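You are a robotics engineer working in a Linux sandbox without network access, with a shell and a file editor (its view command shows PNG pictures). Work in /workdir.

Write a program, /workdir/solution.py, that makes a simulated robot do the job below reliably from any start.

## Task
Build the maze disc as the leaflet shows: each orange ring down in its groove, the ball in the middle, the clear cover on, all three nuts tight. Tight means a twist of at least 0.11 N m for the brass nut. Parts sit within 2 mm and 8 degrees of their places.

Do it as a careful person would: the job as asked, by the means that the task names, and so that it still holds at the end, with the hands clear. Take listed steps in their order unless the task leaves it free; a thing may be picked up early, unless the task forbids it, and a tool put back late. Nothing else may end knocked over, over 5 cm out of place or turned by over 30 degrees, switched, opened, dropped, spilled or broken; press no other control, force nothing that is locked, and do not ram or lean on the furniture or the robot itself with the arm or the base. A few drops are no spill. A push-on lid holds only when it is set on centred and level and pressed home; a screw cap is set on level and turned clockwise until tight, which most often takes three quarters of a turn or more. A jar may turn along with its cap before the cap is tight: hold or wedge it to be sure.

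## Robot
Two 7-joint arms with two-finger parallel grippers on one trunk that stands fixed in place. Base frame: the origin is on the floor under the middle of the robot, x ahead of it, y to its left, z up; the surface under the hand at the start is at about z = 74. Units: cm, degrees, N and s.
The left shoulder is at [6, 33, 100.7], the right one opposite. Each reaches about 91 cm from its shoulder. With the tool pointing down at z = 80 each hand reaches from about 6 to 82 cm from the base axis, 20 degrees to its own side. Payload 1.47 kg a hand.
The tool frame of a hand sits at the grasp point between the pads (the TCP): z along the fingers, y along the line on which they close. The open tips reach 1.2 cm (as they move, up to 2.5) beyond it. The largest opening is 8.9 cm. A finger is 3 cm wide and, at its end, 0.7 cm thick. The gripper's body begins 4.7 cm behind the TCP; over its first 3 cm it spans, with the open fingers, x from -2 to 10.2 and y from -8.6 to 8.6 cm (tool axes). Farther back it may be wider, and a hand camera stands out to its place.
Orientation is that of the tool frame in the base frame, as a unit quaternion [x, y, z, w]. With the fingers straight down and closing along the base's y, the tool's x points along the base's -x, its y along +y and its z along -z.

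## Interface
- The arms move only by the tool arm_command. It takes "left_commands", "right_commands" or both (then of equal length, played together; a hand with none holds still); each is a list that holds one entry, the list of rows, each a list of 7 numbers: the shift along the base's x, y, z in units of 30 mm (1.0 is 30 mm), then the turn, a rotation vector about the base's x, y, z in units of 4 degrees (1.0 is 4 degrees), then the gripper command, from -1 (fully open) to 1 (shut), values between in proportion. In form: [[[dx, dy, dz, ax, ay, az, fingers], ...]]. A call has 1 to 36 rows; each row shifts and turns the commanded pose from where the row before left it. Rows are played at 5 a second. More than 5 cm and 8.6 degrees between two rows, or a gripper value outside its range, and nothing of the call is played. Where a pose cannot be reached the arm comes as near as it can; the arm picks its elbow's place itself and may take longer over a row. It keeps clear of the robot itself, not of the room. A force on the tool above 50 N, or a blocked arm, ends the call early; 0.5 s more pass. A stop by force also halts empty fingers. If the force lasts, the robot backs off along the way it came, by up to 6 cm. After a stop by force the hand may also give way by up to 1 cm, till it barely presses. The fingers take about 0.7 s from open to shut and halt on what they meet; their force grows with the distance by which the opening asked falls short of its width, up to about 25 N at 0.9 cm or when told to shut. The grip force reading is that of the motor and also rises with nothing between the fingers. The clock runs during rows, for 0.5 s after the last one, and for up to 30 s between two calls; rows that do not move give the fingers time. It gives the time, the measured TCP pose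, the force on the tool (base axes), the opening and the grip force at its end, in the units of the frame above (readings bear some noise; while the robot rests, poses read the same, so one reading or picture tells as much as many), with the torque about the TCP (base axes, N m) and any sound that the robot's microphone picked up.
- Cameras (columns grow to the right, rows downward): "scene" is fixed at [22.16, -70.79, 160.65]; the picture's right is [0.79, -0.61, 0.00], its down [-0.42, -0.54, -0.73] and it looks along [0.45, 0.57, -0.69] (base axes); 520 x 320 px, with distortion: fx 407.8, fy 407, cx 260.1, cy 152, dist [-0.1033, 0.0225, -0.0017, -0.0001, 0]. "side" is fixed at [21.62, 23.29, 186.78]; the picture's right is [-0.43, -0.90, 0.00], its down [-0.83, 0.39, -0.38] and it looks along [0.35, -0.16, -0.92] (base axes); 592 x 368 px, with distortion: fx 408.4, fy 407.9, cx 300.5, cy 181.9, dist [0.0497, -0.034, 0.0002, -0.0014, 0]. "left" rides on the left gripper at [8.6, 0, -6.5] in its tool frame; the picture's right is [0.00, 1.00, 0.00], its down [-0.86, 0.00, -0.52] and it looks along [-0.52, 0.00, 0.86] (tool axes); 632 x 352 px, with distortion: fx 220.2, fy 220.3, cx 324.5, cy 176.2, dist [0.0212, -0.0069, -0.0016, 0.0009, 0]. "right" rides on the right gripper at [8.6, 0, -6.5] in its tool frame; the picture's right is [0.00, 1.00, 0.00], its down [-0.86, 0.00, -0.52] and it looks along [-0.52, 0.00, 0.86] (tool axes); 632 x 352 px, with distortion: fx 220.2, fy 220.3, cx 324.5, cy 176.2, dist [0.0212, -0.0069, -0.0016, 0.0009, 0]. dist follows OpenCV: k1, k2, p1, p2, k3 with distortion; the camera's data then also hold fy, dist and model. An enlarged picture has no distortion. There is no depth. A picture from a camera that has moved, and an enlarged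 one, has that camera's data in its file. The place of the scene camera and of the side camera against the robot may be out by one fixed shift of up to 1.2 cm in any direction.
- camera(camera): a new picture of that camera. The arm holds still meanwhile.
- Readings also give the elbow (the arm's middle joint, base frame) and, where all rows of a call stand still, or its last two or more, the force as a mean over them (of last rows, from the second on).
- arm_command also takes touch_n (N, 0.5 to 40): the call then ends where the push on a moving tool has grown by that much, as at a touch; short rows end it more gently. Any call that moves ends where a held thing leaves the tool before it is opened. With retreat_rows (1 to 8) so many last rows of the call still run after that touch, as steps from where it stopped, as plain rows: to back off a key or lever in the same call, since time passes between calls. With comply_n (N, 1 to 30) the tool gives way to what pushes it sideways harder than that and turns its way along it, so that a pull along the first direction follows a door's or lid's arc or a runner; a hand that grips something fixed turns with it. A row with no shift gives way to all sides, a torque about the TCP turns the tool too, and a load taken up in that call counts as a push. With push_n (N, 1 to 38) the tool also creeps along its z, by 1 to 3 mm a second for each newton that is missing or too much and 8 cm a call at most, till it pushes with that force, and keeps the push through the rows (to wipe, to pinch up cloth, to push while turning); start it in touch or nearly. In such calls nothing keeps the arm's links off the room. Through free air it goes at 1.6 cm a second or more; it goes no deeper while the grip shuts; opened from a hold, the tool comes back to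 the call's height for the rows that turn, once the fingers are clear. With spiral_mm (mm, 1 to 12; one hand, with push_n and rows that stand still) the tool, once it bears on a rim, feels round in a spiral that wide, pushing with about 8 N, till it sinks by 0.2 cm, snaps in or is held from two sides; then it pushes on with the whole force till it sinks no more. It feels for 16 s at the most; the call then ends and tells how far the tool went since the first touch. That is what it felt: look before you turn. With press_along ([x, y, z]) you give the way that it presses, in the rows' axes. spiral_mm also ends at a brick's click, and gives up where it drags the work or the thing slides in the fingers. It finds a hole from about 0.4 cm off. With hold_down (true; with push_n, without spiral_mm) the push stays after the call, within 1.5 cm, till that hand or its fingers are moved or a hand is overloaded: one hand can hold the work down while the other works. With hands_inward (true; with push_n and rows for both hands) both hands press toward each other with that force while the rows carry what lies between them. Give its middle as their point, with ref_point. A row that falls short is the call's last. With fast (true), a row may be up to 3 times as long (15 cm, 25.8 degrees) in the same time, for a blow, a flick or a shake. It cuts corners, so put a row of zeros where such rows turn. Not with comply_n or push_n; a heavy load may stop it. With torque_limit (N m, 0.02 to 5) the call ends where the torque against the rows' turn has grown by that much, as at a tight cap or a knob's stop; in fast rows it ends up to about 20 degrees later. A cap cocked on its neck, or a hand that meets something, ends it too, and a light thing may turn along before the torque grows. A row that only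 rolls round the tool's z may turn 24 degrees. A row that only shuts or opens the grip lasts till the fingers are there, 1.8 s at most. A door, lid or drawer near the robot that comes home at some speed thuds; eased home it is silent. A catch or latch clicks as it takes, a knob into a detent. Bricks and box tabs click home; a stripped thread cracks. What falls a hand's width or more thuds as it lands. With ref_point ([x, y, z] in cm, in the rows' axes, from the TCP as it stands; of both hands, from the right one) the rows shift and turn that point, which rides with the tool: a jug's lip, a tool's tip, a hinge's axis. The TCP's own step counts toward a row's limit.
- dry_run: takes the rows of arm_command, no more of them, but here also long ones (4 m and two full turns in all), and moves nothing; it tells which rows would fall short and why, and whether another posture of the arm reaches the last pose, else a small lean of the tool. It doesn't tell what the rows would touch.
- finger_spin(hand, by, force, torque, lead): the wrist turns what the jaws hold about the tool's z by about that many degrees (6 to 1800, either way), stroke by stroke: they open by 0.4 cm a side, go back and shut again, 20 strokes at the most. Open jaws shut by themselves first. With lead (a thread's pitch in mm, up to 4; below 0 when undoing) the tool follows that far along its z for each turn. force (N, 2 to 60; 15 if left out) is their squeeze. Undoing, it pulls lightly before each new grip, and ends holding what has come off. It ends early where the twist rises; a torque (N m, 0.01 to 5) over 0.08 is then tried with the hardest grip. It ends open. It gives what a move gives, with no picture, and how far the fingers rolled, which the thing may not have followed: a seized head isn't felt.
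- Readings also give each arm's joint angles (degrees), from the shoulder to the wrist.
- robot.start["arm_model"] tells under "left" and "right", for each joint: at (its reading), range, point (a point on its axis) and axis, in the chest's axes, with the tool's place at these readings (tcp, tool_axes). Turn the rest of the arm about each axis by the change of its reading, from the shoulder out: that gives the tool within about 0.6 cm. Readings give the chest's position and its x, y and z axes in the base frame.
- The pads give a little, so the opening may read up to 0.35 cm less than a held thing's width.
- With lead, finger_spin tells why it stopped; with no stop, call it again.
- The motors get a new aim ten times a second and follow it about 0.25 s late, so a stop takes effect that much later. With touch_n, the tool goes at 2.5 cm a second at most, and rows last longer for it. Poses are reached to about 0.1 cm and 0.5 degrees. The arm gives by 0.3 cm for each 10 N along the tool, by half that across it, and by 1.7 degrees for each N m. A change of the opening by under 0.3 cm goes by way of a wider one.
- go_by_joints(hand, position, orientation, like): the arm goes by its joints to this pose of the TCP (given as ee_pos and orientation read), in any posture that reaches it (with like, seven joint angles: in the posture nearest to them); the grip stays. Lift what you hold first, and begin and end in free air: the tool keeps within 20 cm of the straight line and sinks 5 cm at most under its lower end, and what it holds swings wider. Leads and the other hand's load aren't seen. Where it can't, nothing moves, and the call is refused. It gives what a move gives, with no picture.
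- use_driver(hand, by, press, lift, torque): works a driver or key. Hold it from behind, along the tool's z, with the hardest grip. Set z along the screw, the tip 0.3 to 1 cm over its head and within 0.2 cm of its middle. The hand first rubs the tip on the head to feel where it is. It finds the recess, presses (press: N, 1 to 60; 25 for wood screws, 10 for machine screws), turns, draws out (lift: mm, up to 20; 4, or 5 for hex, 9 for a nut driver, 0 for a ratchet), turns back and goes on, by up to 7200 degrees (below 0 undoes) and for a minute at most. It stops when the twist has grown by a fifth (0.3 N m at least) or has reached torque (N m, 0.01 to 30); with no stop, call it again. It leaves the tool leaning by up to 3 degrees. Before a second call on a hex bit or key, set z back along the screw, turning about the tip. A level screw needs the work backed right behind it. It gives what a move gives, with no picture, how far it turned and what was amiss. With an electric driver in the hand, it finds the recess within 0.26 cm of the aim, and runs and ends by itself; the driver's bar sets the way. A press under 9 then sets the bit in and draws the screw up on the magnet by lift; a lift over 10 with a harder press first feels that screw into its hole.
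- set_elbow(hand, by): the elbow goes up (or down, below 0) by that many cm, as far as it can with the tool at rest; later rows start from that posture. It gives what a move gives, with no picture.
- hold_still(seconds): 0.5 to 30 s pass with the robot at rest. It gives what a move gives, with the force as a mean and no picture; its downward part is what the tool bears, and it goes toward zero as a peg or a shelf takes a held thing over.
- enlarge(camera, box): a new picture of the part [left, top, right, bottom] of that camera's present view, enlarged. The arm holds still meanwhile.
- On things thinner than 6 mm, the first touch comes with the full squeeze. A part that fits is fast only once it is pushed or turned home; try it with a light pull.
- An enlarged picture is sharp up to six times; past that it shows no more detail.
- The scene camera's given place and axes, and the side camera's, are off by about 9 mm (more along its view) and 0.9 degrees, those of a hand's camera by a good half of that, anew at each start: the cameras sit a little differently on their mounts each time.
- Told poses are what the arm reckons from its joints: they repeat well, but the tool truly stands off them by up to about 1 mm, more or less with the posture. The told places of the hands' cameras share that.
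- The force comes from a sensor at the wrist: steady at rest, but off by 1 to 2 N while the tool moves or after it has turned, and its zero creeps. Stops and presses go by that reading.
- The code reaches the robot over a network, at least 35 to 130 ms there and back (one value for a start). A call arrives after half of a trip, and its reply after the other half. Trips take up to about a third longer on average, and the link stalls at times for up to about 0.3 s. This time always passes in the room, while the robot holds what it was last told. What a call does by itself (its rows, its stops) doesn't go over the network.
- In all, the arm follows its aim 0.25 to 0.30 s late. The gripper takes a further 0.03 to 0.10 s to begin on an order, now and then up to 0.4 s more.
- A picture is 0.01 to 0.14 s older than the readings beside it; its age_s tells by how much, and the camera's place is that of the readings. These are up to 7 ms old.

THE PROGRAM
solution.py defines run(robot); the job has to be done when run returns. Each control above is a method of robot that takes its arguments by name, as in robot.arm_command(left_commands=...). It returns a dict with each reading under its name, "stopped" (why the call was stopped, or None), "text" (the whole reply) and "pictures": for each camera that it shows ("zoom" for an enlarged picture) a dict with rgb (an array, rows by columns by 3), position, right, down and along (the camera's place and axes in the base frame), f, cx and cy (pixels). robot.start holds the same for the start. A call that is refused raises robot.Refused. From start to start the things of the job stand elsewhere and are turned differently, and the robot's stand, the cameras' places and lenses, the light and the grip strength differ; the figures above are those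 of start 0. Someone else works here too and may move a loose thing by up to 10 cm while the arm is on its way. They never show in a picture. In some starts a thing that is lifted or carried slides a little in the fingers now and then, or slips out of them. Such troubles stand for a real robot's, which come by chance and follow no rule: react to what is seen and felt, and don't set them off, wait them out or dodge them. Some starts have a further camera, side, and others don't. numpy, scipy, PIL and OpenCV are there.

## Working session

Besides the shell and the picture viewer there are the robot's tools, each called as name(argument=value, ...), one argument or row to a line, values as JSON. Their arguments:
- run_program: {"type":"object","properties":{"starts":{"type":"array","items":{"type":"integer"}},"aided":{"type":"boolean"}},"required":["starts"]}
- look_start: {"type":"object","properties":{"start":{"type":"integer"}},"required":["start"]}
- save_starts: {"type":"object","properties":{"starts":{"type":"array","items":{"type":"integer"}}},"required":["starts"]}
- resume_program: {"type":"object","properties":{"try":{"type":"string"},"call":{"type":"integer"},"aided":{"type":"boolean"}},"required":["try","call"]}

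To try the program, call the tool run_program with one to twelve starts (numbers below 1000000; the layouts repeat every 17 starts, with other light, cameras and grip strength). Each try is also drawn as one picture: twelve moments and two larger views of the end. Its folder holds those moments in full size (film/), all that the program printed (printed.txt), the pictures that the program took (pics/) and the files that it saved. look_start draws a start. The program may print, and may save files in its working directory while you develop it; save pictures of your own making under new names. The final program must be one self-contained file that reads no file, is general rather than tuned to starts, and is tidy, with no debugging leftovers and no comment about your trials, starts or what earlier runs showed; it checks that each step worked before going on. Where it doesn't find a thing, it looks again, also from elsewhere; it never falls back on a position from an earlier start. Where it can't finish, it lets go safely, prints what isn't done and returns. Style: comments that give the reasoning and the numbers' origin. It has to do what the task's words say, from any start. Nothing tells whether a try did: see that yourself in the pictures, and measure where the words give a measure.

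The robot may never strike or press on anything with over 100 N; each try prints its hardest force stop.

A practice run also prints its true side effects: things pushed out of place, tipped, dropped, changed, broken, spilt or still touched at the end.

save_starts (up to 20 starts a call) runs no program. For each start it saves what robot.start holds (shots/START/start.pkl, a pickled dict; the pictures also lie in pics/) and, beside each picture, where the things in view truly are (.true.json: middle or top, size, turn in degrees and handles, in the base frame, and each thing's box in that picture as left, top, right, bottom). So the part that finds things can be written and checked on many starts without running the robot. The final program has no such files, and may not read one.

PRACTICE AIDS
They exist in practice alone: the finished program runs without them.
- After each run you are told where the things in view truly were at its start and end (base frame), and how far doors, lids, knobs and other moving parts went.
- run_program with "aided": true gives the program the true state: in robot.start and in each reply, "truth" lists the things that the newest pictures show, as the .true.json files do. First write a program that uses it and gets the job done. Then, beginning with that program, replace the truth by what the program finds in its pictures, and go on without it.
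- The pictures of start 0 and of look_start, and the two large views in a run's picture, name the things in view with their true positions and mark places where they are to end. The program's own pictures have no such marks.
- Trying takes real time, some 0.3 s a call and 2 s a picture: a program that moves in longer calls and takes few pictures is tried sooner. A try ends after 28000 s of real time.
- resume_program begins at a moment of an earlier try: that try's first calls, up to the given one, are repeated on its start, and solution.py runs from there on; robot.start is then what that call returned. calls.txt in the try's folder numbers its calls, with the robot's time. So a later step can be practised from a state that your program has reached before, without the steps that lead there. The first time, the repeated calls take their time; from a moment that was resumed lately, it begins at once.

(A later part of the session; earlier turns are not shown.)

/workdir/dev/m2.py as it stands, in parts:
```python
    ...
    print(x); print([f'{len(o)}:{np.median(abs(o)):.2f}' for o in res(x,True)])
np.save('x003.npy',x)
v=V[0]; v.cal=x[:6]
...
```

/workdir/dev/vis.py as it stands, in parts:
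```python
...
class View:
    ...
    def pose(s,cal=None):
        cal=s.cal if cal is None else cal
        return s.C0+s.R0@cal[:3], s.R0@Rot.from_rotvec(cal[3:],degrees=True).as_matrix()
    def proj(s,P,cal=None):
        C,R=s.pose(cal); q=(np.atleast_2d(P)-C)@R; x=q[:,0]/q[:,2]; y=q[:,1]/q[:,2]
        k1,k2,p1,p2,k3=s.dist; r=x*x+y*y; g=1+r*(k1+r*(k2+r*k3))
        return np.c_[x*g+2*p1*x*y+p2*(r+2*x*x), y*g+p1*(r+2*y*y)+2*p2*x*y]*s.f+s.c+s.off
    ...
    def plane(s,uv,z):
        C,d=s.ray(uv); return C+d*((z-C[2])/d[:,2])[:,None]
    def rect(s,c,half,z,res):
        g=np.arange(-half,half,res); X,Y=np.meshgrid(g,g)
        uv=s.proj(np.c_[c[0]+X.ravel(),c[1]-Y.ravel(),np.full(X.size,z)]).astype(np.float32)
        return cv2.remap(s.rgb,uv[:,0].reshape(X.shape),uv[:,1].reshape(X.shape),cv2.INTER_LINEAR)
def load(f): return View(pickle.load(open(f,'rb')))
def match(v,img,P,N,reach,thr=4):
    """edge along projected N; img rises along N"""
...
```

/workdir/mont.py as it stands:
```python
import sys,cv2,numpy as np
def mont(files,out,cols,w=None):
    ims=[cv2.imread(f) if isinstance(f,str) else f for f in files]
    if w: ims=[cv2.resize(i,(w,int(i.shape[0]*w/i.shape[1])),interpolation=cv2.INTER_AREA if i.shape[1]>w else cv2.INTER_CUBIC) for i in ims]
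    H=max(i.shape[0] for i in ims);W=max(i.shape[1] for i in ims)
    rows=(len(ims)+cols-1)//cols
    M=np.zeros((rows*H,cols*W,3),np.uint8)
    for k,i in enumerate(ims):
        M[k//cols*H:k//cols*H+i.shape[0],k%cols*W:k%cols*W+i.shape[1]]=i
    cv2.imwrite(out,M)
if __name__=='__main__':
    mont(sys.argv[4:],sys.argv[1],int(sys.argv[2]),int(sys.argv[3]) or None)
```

run_program(
  starts=[0],
  aided=true,
)

```text
start 0: the program ran to its end; ended at 118 s after 74 calls; force stops 0; side effects: none; picture: runs/004_start0/film.png
truly, at the start (base frame, cm): smallest maze ring middle [38.8, -2.4, 74.9], turned 154.0 degrees; small maze ring middle [73.7, 38.8, 74.9], turned -110.0 degrees; large maze ring middle [72.8, -37.9, 74.9], turned -28.0 degrees; largest maze ring middle [52.2, -23.5, 74.9], turned -21.0 degrees; steel ball middle [76.3, -21.2, 74.6], turned 94.0 degrees; clear cover middle [50.4, 28.2, 76.1], turned -4.0 degrees; brass nut middle [76.6, 27.7, 74.7], turned 146.0 degrees; brass nut middle [66.0, 14.9, 74.7], turned 161.0 degrees; brass nut middle [73.5, 9.0, 74.7], turned 151.0 degrees; cover rest middle [55.0, 27.0, 74.6], turned -91.0 degrees; maze dish middle [60.5, 2.0, 76.4], turned -90.0 degrees
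truly, at the end (base frame, cm): smallest maze ring middle [38.8, -2.4, 74.9], turned 154.0 degrees; small maze ring middle [73.7, 38.8, 74.9], turned -110.0 degrees; large maze ring middle [72.8, -37.9, 74.9], turned -28.0 degrees; largest maze ring middle [52.2, -23.5, 74.9], turned -21.0 degrees; steel ball middle [76.3, -21.2, 74.6], turned 94.0 degrees; clear cover middle [50.4, 28.2, 76.1], turned -4.0 degrees; brass nut middle [76.6, 27.7, 74.7], turned 146.0 degrees; brass nut middle [66.0, 14.9, 74.7], turned 161.0 degrees; brass nut middle [73.5, 9.0, 74.7], turned 151.0 degrees; ball holder middle [73.5, -14.0, 74.6], turned -90.0 degrees; cover rest middle [55.0, 27.0, 74.6], turned -91.0 degrees; maze dish middle [60.5, 2.0, 76.4], turned -90.0 degrees; leaflet middle [89.1, 2.0, 87.3], turned -90.0 degrees

move left [42 12 78] err [-0.04  0.02 -0.05] [ 0.    0.   -0.23] F [0.1, 0.1, 0.2] gap 5.29 0.1 j [-14.5, 14.4, 43.2, 139.6, -19.1, 31.2, -106.0] None [] 1.3
move left [42 12 74] err [-0.01  0.01  2.24] [ 0.    0.   -0.23] F [0.2, 0.0, 0.6] gap 5.29 0.0 j [-12.2, 17.6, 40.1, 139.3, -23.6, 29.1, -102.8] stopped in row 19 (left hand): the force on the tool changed by as much as was asked; the commanded pose now lies on the row's line, as far along as the tool got [] 3.7
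[41.99, 12.01, 76.24] clock: 87.5
still [41.98, 12.03, 76.24] [0.0, -0.2, 0.2]
move left [42 12 78] err [-0.04 -0.02  0.  ] [0.   0.   0.13] F [0.1, -0.2, 0.0] gap 7.09 0.0 j [-14.5, 14.3, 43.2, 139.6, -19.0, 31.3, -105.6] None [] 1.1
move left [42 12 74] err [ 0.   -0.05  1.86] [0.   0.   0.13] F [0.4, 0.2, 0.1] gap 7.09 0.0 j [-11.5, 18.4, 39.3, 139.2, -24.6, 28.6, -101.5] stopped in row 23 (left hand): the force on the tool changed by as much as was asked; the commanded pose now lies on the row's line, as far along as the tool got [] 3.0
[42.0, 11.95, 75.86] clock: 95.4
still [41.99, 11.95, 75.86] [0.2, 0.1, 0.1]
move left [42 12 78] err [0.04 0.02 0.04] [0.   0.   0.13] F [-0.2, 0.2, -0.4] gap 8.89 0.1 j [-14.6, 14.4, 43.2, 139.4, -19.1, 31.4, -105.7] None [] 0.8
move left [42 12 74] err [0.   0.08 1.22] [0.   0.   0.13] F [-0.1, 0.2, -0.1] gap 8.89 0.1 j [-10.8, 19.4, 38.2, 139.2, -26.1, 27.8, -100.6] stopped in row 29 (left hand): the force on the tool changed by as much as was asked; the commanded pose now lies on the row's line, as far along as the tool got [] 3.1
[42.0, 12.08, 75.22] clock: 104.5
still [42.0, 12.08, 75.23] [0.1, 0.1, 0.2]
move left [ 42  20 100] err [-0.03 -0.04  0.  ] [-0.11 -0.03 -0.2 ] F [0.1, -0.1, 0.1] gap 8.89 0.1 j [-22.0, -22.9, 36.5, 129.3, 14.3, 70.0, -142.9] None [] 1.7
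move right [ 72.1  -37.9   83.91] err [-0.09  0.02 -0.09] [-0.11  0.11  0.  ] F [-0.1, 0.0, 0.2] gap 8.89 0.1 j [142.5, -62.9, -118.6, 68.3, -53.4, 77.0, -160.6] None [] 2.4
move right [ 72.31 -37.41  83.91] err [-0.01 -0.06 -0.04] [-0.06  0.15  0.23] F [0.5, -0.3, -0.5] gap 8.89 0.0 j [145.4, -60.2, -124.5, 67.7, -47.9, 74.7, -117.5] None [] 1.6
move right [ 76.12 -21.2   82.66] err [ 0.01 -0.01  0.04] [ 0.11 -0.23  0.11] F [-0.2, -0.2, 0.3] gap 8.89 0.0 j [170.5, -73.0, -121.3, 41.3, -55.3, 83.5, -155.0] None [] 1.5
move right [ 69.4  -21.2   93.79] err [-0.01  0.07  0.02] [ 0.46 -0.11 -0.46] F [0.0, 0.2, -0.1] gap 8.89 0.0 j [155.0, -54.5, -113.9, 67.2, -48.0, 85.2, -146.9] None [] 1.6
```

```bash
cd /workdir/runs/004_start0; sed -n '/small moves/,/clock/p' printed.txt | cut -c1-130; grep -E "^still|err \[.*stopped" printed.txt | cut -c1-100;  python3 ../../mont.py /tmp/m.png 3 0 cov0.png cov1.png nut0.png r0_0.png r1_1.png r3_1.png r2_0.png ball0.png g0.6.png
```

```text
small moves
move left [42. 12. 85.] err [ 0.01 -0.02  0.02] [ 0.17 -0.19 -0.09] F [-0.6, 0.2, 0.1] gap 8.89 0.0 j [-18.9, 0.4, 49.2, 137.8, -0
move left [42. 12. 85.] err [-0.01  0.02  0.01] [-0.12  0.44  0.02] F [-0.6, 0.3, 0.1] gap 8.89 0.1 j [-19.0, 0.7, 49.1, 137.5, -0
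move left [42. 12. 85.] err [-0.02  0.01  0.01] [ 0.33  0.09 -0.09] F [-0.9, 0.6, 0.0] gap 8.89 0.1 j [-18.8, 0.6, 49.2, 137.6, -1
move left [42. 12. 85.] err [ 0.05 -0.03 -0.1 ] [-0.02 -0.36 -0.09] F [-0.5, 0.5, -0.1] gap 8.89 0.0 j [-18.8, 0.6, 49.2, 137.9, -
[0.03, 0, 0] [ 0.01 -0.01  0.01] [-0.258, 0.966, -0.001, 0.003]
[0.03, 0, 0] [-0.01  0.    0.  ] [-0.258, 0.966, -0.001, 0.003]
[0.03, 0, 0] [0. 0. 0.] [-0.258, 0.966, -0.001, 0.003]
[0, 0.03, 0] [0. 0. 0.] [-0.258, 0.966, -0.001, 0.003]
[0, 0.03, 0] [ 0.05  0.1  -0.02] [-0.259, 0.966, -0.001, 0.003]
[0, -0.03, 0] [ 0.   -0.01  0.  ] [-0.258, 0.966, -0.001, 0.003]
[0, -0.03, 0] [-0.05 -0.11 -0.01] [-0.258, 0.966, -0.001, 0.003]
[0, 0, 0] [0.   0.01 0.  ] [-0.258, 0.966, -0.001, 0.003]
[0, 0, 0] [0. 0. 0.] [-0.258, 0.966, -0.001, 0.003]
move left [42 12 78] err [ 0.08 -0.01  0.12] [-0.03  0.11  0.27] F [-0.5, 0.2, 0.3] gap 0.0 19.7 j [-14.5, 14.3, 43.2, 139.3, -18.
move left [42 12 74] err [0.04 0.02 2.45] [0.08 0.14 0.27] F [-0.3, 0.3, 0.0] gap 0.0 18.7 j [-12.4, 17.3, 40.3, 139.2, -22.9, 29.
[42.04, 12.02, 76.45] clock: 67.4
move left [42 12 74] err [0.04 0.02 2.45] [0.08 0.14 0.27] F [-0.3, 0.3, 0.0] gap 0.0 18.7 j [-12.4,
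still [42.05, 12.02, 76.45] [-0.2, 0.1, -0.1]
move left [42 12 74] err [-0.01 -0.02  2.54] [ 0.08  0.14 -0.2 ] F [0.0, 0.1, 0.5] gap 1.8 0.0 j [-1
still [41.99, 11.98, 76.54] [0.1, 0.2, 0.2]
move left [42 12 74] err [0.02 0.01 2.48] [-0.03  0.11  0.27] F [0.2, -0.2, 0.0] gap 3.6 0.1 j [-12.
still [42.02, 12.01, 76.48] [0.3, -0.2, 0.3]
move left [42 12 74] err [-0.01  0.01  2.24] [ 0.    0.   -0.23] F [0.2, 0.0, 0.6] gap 5.29 0.0 j [-
still [41.98, 12.03, 76.24] [0.0, -0.2, 0.2]
move left [42 12 74] err [ 0.   -0.05  1.86] [0.   0.   0.13] F [0.4, 0.2, 0.1] gap 7.09 0.0 j [-11.
still [41.99, 11.95, 75.86] [0.2, 0.1, 0.1]
move left [42 12 74] err [0.   0.08 1.22] [0.   0.   0.13] F [-0.1, 0.2, -0.1] gap 8.89 0.1 j [-10.8
still [42.0, 12.08, 75.23] [0.1, 0.1, 0.2]
```

View /tmp/m.png

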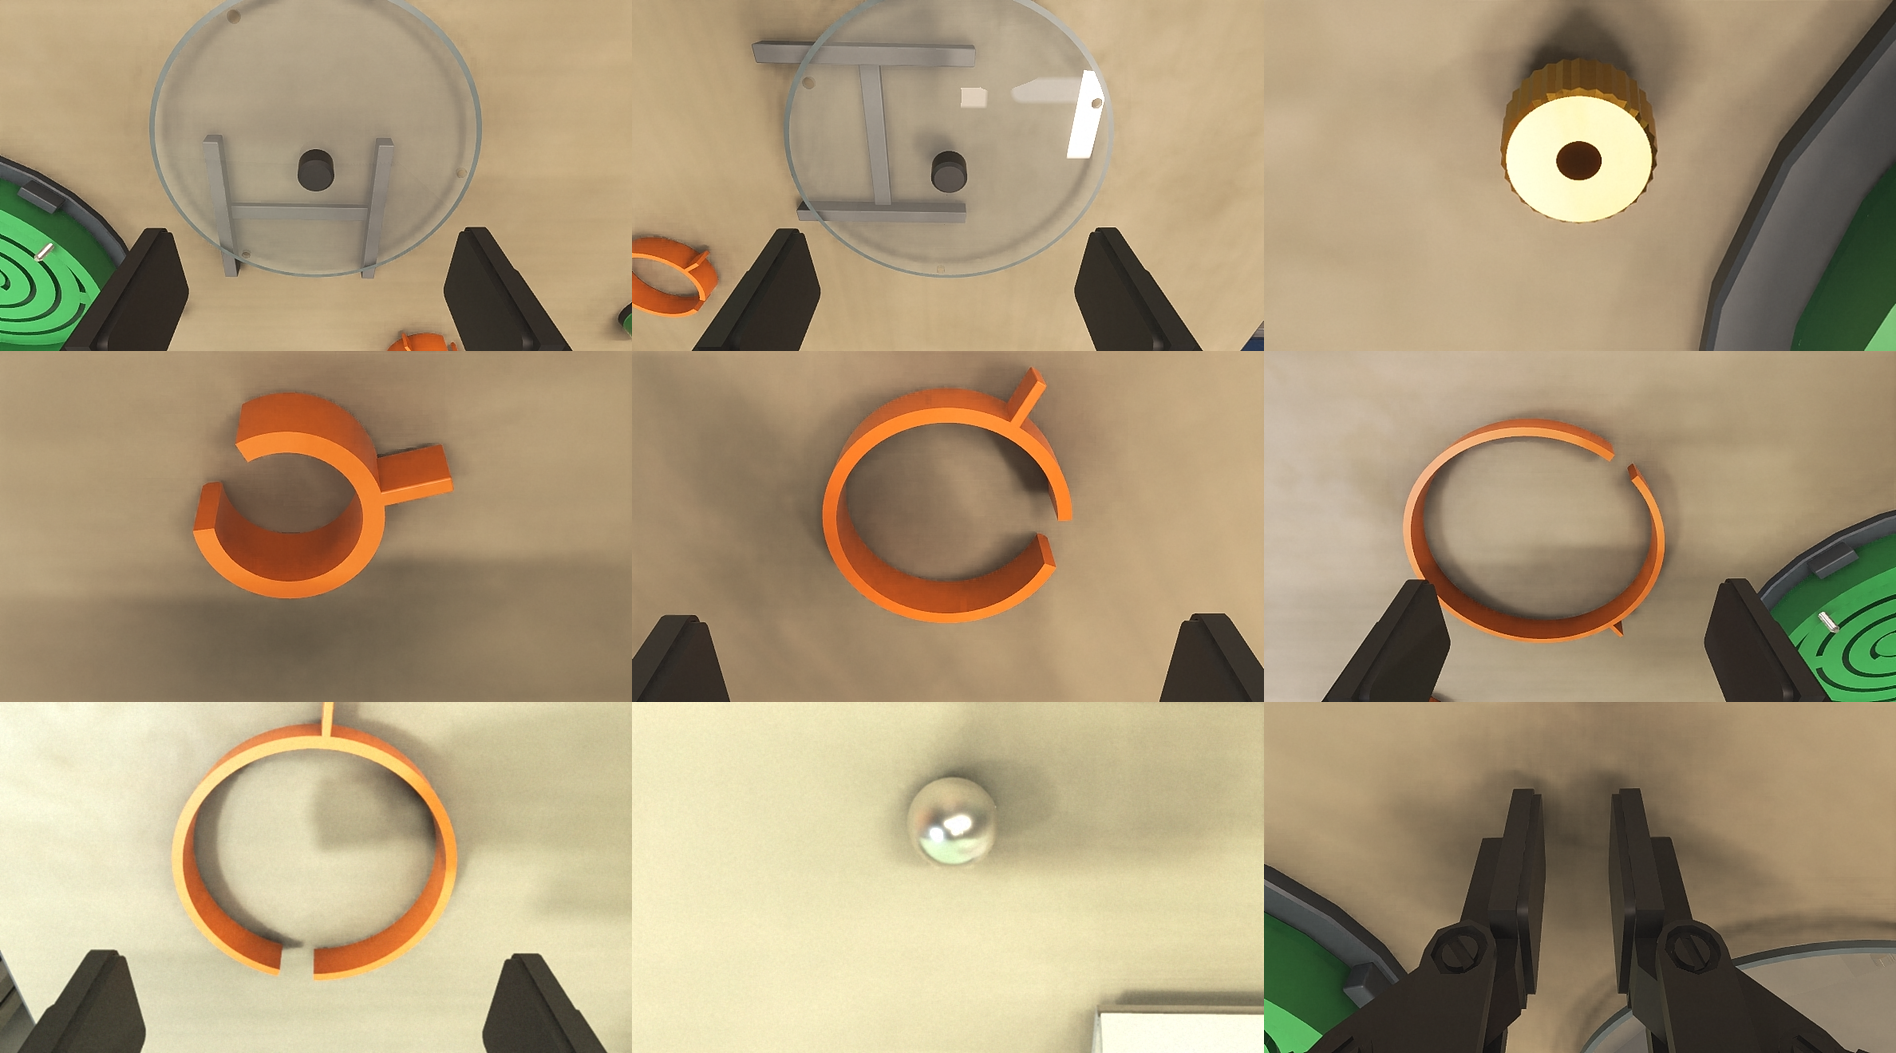

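```bash
cd /workdir/dev; cat > m3.py <<'E'
from vis import *
import sys; sys.path.insert(0,'..'); from mont import mont
np.set_printoptions(precision=3,suppress=True,linewidth=200)
run='../runs/004_start0/'; X=np.load('x003.npy')
def ld(n):
    v=load(run+n+'.pkl'); v.cal=X[:6]; v.off=X[20]; return v
ims=[]
for n,c,z,h in [('r0_0',[38.7,-2.4],75.8,3.5),('r0_1',[38.7,-2.4],75.8,3.5),('r1_1',[73.6,38.8],75.8,5.5),('r2_0',[72.8,-37.9],75.8,7.5),('r3_1',[52.2,-23.5],75.8,9.5),('nut0',[66,14.9],75.2,1.6),('nut1',[66,14.9],75.2,1.6),('nut2',[66,14.9],75.2,1.6)]:
    v=ld(n); im=v.rect(c,h,z,h/200)[:400,:400,::-1].copy()
    for r in np.arange(0.5,h,.5): cv2.circle(im,(200,200),int(round(r/h*200)),(255,0,0) if r%1 else (0,0,0),1) if n[0]=='n' or r%1==0 else 0
    ims.append(im)
mont(ims,'/tmp/m.png',4)
def ring(c,r,z,a): 
    a=np.radians(a); N=np.c_[np.cos(a),np.sin(a),0*a]; return np.array([c[0],c[1],z])+r*N,N
for names,c,r in [(['r0_0','r0_1','r0_2'],[38.7,-2.4],1.6),(['r1_0','r1_1'],[73.6,38.8],3.5),(['r3_0','r3_1'],[52.1,-23.5],7.3)]:
  for n in names:
    v=ld(n); x=np.r_[c,r-.19,r+.19]
    rgb=v.rgb.astype(float); ch=rgb[...,0]; sc=v.f[0]/np.linalg.norm(v.pose()[0]-[*c,75.8])
    for reach in (.3,.2,.1,.07,.07):
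        a=np.arange(0,360,2.); M=[]
        for k,sg in((2,1),(3,-1)):
            P,N=ring(x,x[k],75.8,a); M.append((N,*match(v,ch*sg,P,N,max(2,reach*sc),4)))
        f=lambda x:np.concatenate([(((v.proj(np.r_[x[:2],75.8]+x[k]*N)-q)*nn).sum(1)/sc*10)[ok] for k,(N,q,nn,ok) in zip((2,3),M)])
        s=least_squares(f,x,loss='cauchy',f_scale=.1); x=s.x
    a=np.arange(0,360,.1); out=[]
    for rr in (x[2]+.08,(x[2]+x[3])/2,x[3]-.08,x[3]+.3):
        P,N=ring(x,rr,75.8,a); uv=v.proj(P); pr=map_coordinates(ch,[uv[:,1],uv[:,0]],order=1); g=gaussian_filter1d(pr,6/r*2,order=1,mode='wrap'); out.append((a[g.argmin()],a[g.argmax()]))
    print(n,x,np.median(abs(s.fun)).round(2),np.array(out).tolist().__repr__().replace('0000000000',''))
E
python3 m3.py
```

```text
r0_0 [38.745 -2.946  1.399  1.81 ] 0.02 [[209.9, 277.1], [209.7002, 277.1], [209.9, 277.2], [107.9, 99.8001]]
r0_1 [38.686 -2.87   1.4    1.812] 0.01 [[209.6002, 276.9003], [209.7002, 276.8], [209.7002, 276.9003], [107.3001, 99.8001]]
r0_2 [38.622 -2.925  1.399  1.81 ] 0.01 [[209.7002, 277.1], [209.9, 277.0], [209.7002, 277.1], [107.0, 99.3001]]
r1_0 [73.821 38.922  3.312  3.726] 0.02 [[126.1001, 153.2002], [126.0, 153.2002], [126.1001, 153.2002], [211.7002, 207.6002]]
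r1_1 [73.776 38.965  3.305  3.721] 0.03 [[126.2, 153.1], [126.3001, 153.0], [126.2, 153.1], [211.8, 207.7002]]
r3_0 [ 52.156 -23.608   7.112   7.535] 0.07 [[132.0, 144.2002], [349.8, 355.4003], [349.2005, 356.7005], [347.2005, 359.7005]]
r3_1 [ 52.213 -23.619   7.12    7.54 ] 0.06 [[283.7, 294.9003], [131.9, 297.8], [282.8, 144.4], [39.5, 303.9003]]
```

View /tmp/m.png

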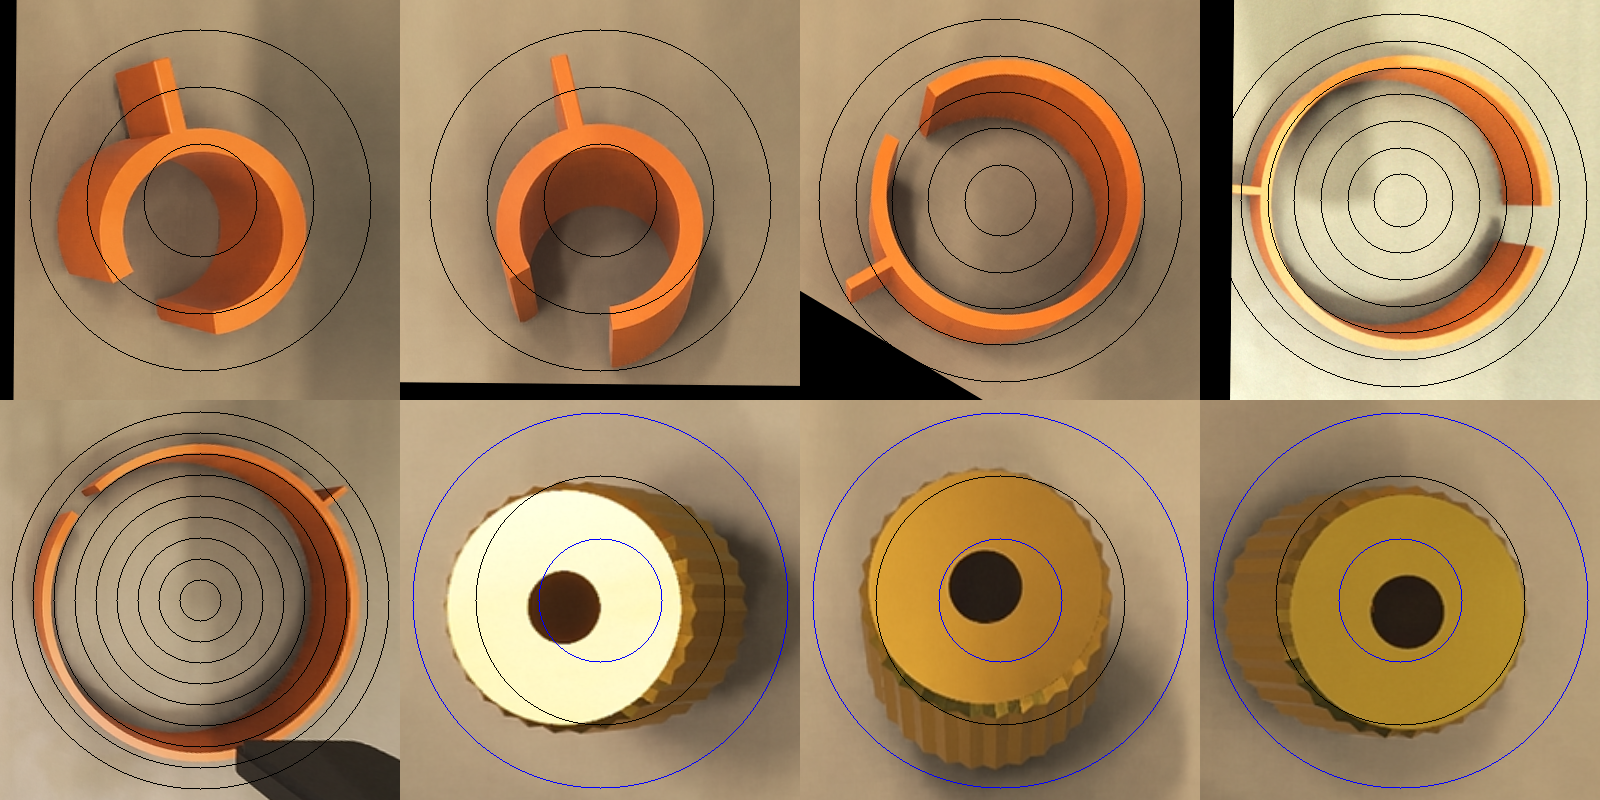

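```bash
cd /workdir/dev; cat > m4.py <<'E'
from vis import *
import sys; sys.path.insert(0,'..'); from mont import mont
np.set_printoptions(precision=3,suppress=True,linewidth=200)
run='../runs/003_start0/'
for a,b in [('c','c0'),('c','c1'),('d1','dz1'),('d3','dz3')]:
    A,B=load(run+a+'.pkl'),load(run+b+'.pkl')
    H,W=B.rgb.shape[:2]; uv=np.stack(np.meshgrid(np.arange(W),np.arange(H)),-1).reshape(-1,2)
    q=A.proj(B.plane(uv,75.5)).astype(np.float32)
    w=cv2.remap(A.rgb,q[:,0].reshape(H,W),q[:,1].reshape(H,W),cv2.INTER_CUBIC)[...,1].astype(np.float32)
    M=np.eye(2,3,dtype=np.float32); cv2.findTransformECC(cv2.GaussianBlur(B.rgb[...,1].astype(np.float32),(0,0),B.f[0]/220*.6),w,M,cv2.MOTION_TRANSLATION)
    m=B.f[0]/A.f[0]; print(m,M[:,2],M[:,2]/(m-1))
X=np.load('x003.npy')
def ld(n,run='../runs/004_start0/'):
    v=load(run+n+'.pkl'); v.cal=X[:6]; v.off=X[20]; return v
def ring(c,r,z,a): 
    a=np.radians(a); N=np.c_[np.cos(a),np.sin(a),0*a]; return np.array([c[0],c[1],z])+r*N,N
def polar(v,c,z,r0,r1,a0=0,a1=360,res=.02):
    R=np.arange(r0,r1,res); A=np.radians(np.arange(a0,a1,np.degrees(res/r1)))
    P=np.stack([c[0]+np.outer(R,np.cos(A)),c[1]+np.outer(R,np.sin(A)),np.full((len(R),len(A)),z)],-1)
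    uv=v.proj(P.reshape(-1,3)).astype(np.float32).reshape(len(R),len(A),2)
    return cv2.remap(v.rgb,uv[...,0],uv[...,1],cv2.INTER_CUBIC)[...,::-1]
ims=[polar(ld(f'cov{i}'),[50.35,28.2],75.6,8.5,11,res=.04) for i in range(3)]
cv2.imwrite('/tmp/m.png',np.clip((np.vstack(ims).astype(float)-150)*2+128,0,255).astype(np.uint8))
# stud tips: triangulate bright blobs by hand later
ims=[]
for n in ('c2','c3','c4'):
    v=ld(n,run)
    a={'c2':120,'c3':240,'c4':0}[n]; c=ring(X[6:8],9.5,78.3,np.array([a]))[0][0]
    im=v.rgb[...,::-1].copy(); im=cv2.resize(im,None,fx=2,fy=2)
    for r,z in((.3,77.0),(.3,78.1),(.15,78.3)):
        uv=v.proj(ring(c,r,z,np.arange(0,360,20.))[0])*2+.5
        for u in uv: cv2.circle(im,tuple(int(round(t)) for t in u),1,(0,0,255),-1)
    u=(v.proj([c[0],c[1],77.7])[0]*2).astype(int); im=cv2.copyMakeBorder(im,200,200,200,200,0); ims.append(im[u[1]+50:u[1]+350,u[0]+50:u[0]+350])
v=ld('cov0'); im=cv2.resize(v.rgb[...,::-1],None,fx=5,fy=5)
for r,z in((.9,75.6),(.9,77.1)):
    for u in v.proj(ring([50.35,28.2],r,z,np.arange(0,360,20.))[0])*5+2: cv2.circle(im,tuple(int(round(t)) for t in u),1,(0,0,255),-1)
ims.append(im[700:1000,1430:1730])
a=cv2.imread('/tmp/m.png'); b=np.hstack(ims); b=cv2.copyMakeBorder(b,0,0,0,a.shape[1]-b.shape[1],0); cv2.imwrite('/tmp/m.png',np.vstack([a,b]))
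E
python3 m4.py
```

```text
4.9518619436875575 [-1.014 -1.727] [-0.257 -0.437]
4.993188010899183 [-1.352 -0.929] [-0.339 -0.233]
1.6039963669391462 [-0.29 -0.38] [-0.481 -0.63 ]
1.6039963669391462 [-0.292 -0.261] [-0.484 -0.432]
```

View /tmp/m.png

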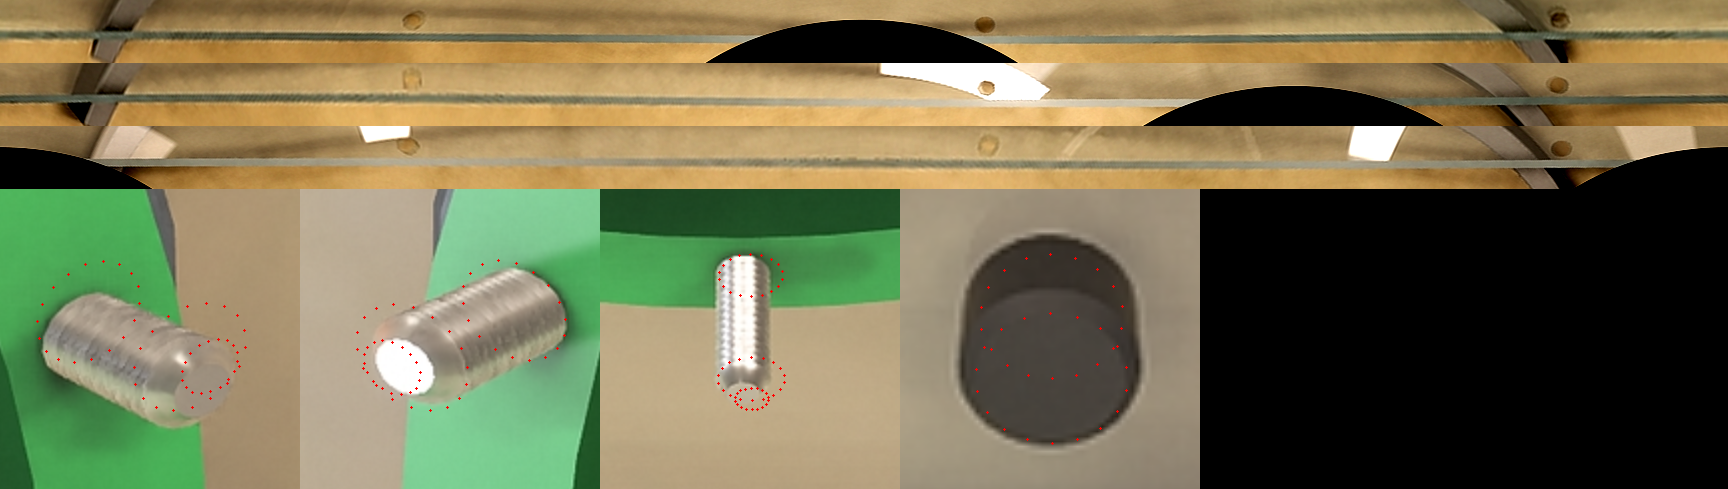

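```bash
cd /workdir; python3 -c "
import pickle
for s in range(17):
    st=pickle.load(open(f'shots/{s}/start.pkl','rb'))
    print(s,st['left_orientation'][:2],st['left_joint angles'],st['right_orientation'][:2],st['right_joint angles'],st['pictures']['left']['rgb'].shape,st['pictures']['left']['f'],st['pictures']['right']['f'])
"; cd dev; python3 -c "
from vis import *
import sys; sys.path.insert(0,'..'); from mont import mont
ims=[]
for s,dy in((4,2),(6,12)):
    v=View(pickle.load(open(f'../shots/{s}/start.pkl','rb'))['pictures']['side']); im=v.rect([60,dy+10],70,74,.2)[...,::-1].copy()
    for k in range(-60,70,10):
        cv2.line(im,(350+k*5,0),(350+k*5,700),(255,0,0),1); cv2.putText(im,str(60+k),(352+k*5,12),0,.4,(0,0,255))
        cv2.line(im,(0,350-k*5),(700,350-k*5),(255,0,0),1); cv2.putText(im,str(10+k),(100,348-k*5),0,.4,(0,0,255))
    ims.append(im[:,90:600])
mont(ims,'/tmp/m.png',2)
"
```

```text
0 [0.0, 1.0] [79.6, -15.4, -48.9, 122.9, -12.5, 67.8, -143.5] [-0.001, 1.0] [81.9, -28.9, -46.8, 115.0, -20.3, 85.8, -139.7] (352, 632, 3) 220.2 220.2
1 [-0.001, 1.0] [27.0, -4.9, 2.6, 117.5, 0.2, 67.4, -150.4] [0.0, 1.0] [73.1, -43.8, -42.1, 127.7, -27.7, 88.0, -138.9] (352, 632, 3) 220.2 220.2
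2 [0.0, 1.0] [-34.6, -15.6, -17.8, 124.5, -5.0, 70.6, 129.9] [-0.002, 1.0] [28.3, -0.2, 5.2, 107.7, 0.1, 72.6, -146.6] (352, 632, 3) 220.2 220.2
3 [0.0, 1.0] [38.7, -17.7, -14.6, 118.3, -4.5, 78.9, -154.3] [0.0, 1.0] [77.2, -37.7, -43.3, 120.5, -24.8, 88.9, -139.0] (352, 632, 3) 220.2 220.2
4 [0.0, 1.0] [-28.0, 7.5, -14.2, 94.2, 1.9, 78.6, 137.5] [-0.002, 1.0] [82.0, -26.5, -50.6, 125.4, -21.1, 73.3, -139.3] (352, 632, 3) 220.2 220.2
5 [0.0, 1.0] [68.8, -37.2, -50.3, 123.7, -27.9, 83.0, -151.3] [0.0, 1.0] [42.1, -7.9, -13.3, 118.9, -2.0, 68.8, -150.5] (352, 632, 3) 220.2 220.2
6 [0.0, 1.0] [-55.8, -15.2, 7.5, 121.7, 2.0, 73.5, 130.9] [0.0, 1.0] [47.0, -8.3, -18.6, 121.7, -2.9, 66.2, -150.2] (352, 632, 3) 220.2 220.2
7 [-0.001, 1.0] [65.3, -27.9, -42.0, 118.4, -18.3, 83.5, -150.9] [0.0, 1.0] [81.1, -28.8, -49.6, 125.0, -22.3, 75.7, -139.0] (352, 632, 3) 220.2 220.2
8 [0.0, 1.0] [-13.3, -17.4, -29.4, 123.5, -8.8, 72.0, 141.2] [-0.002, 1.0] [82.7, -28.8, -48.7, 119.6, -21.5, 81.0, -138.8] (352, 632, 3) 220.2 220.2
9 [0.0, 1.0] [61.0, -22.8, -22.2, 118.4, -8.5, 82.9, -138.6] [-0.001, 1.0] [80.5, -34.1, -44.8, 115.9, -23.3, 89.7, -138.9] (352, 632, 3) 220.2 220.2
10 [0.0, 1.0] [27.4, -5.6, 2.3, 113.1, 0.2, 72.6, -150.4] [-0.001, 1.0] [93.4, -42.9, -55.7, 114.5, -34.3, 92.5, -135.5] (352, 632, 3) 220.2 220.2
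11 [0.0, 1.0] [-4.8, 8.3, -30.2, 97.6, 4.3, 75.2, 144.1] [-0.003, 1.0] [71.2, -22.6, -58.3, 118.7, -19.9, 74.4, -159.7] (352, 632, 3) 220.2 220.2
12 [-0.003, 1.0] [79.7, -15.4, -63.5, 119.6, -14.6, 68.0, -157.1] [0.002, 1.0] [83.3, -17.6, -49.8, 114.4, -13.4, 77.6, -142.0] (352, 632, 3) 220.2 220.2
13 [-0.001, 1.0] [38.8, -15.5, -14.6, 125.5, -4.1, 69.6, -153.7] [0.0, 1.0] [80.8, -32.4, -48.0, 123.4, -23.9, 80.5, -138.2] (352, 632, 3) 220.2 220.2
14 [0.001, 1.0] [34.2, -15.5, -23.5, 124.8, -6.6, 69.6, -166.2] [0.0, 1.0] [45.3, -15.8, -7.5, 116.3, -2.1, 79.3, -141.6] (352, 632, 3) 220.2 220.2
15 [0.0, 1.0] [42.8, -16.1, -5.7, 112.8, -1.6, 83.3, -142.5] [0.0, 1.0] [80.6, -30.2, -48.4, 123.4, -22.6, 78.7, -138.9] (352, 632, 3) 220.2 220.2
16 [0.0, 1.0] [39.7, -12.4, -13.4, 121.6, -3.0, 70.5, -152.4] [-0.002, 1.0] [80.9, -29.5, -49.6, 125.8, -22.8, 75.5, -138.9] (352, 632, 3) 220.2 220.2
```

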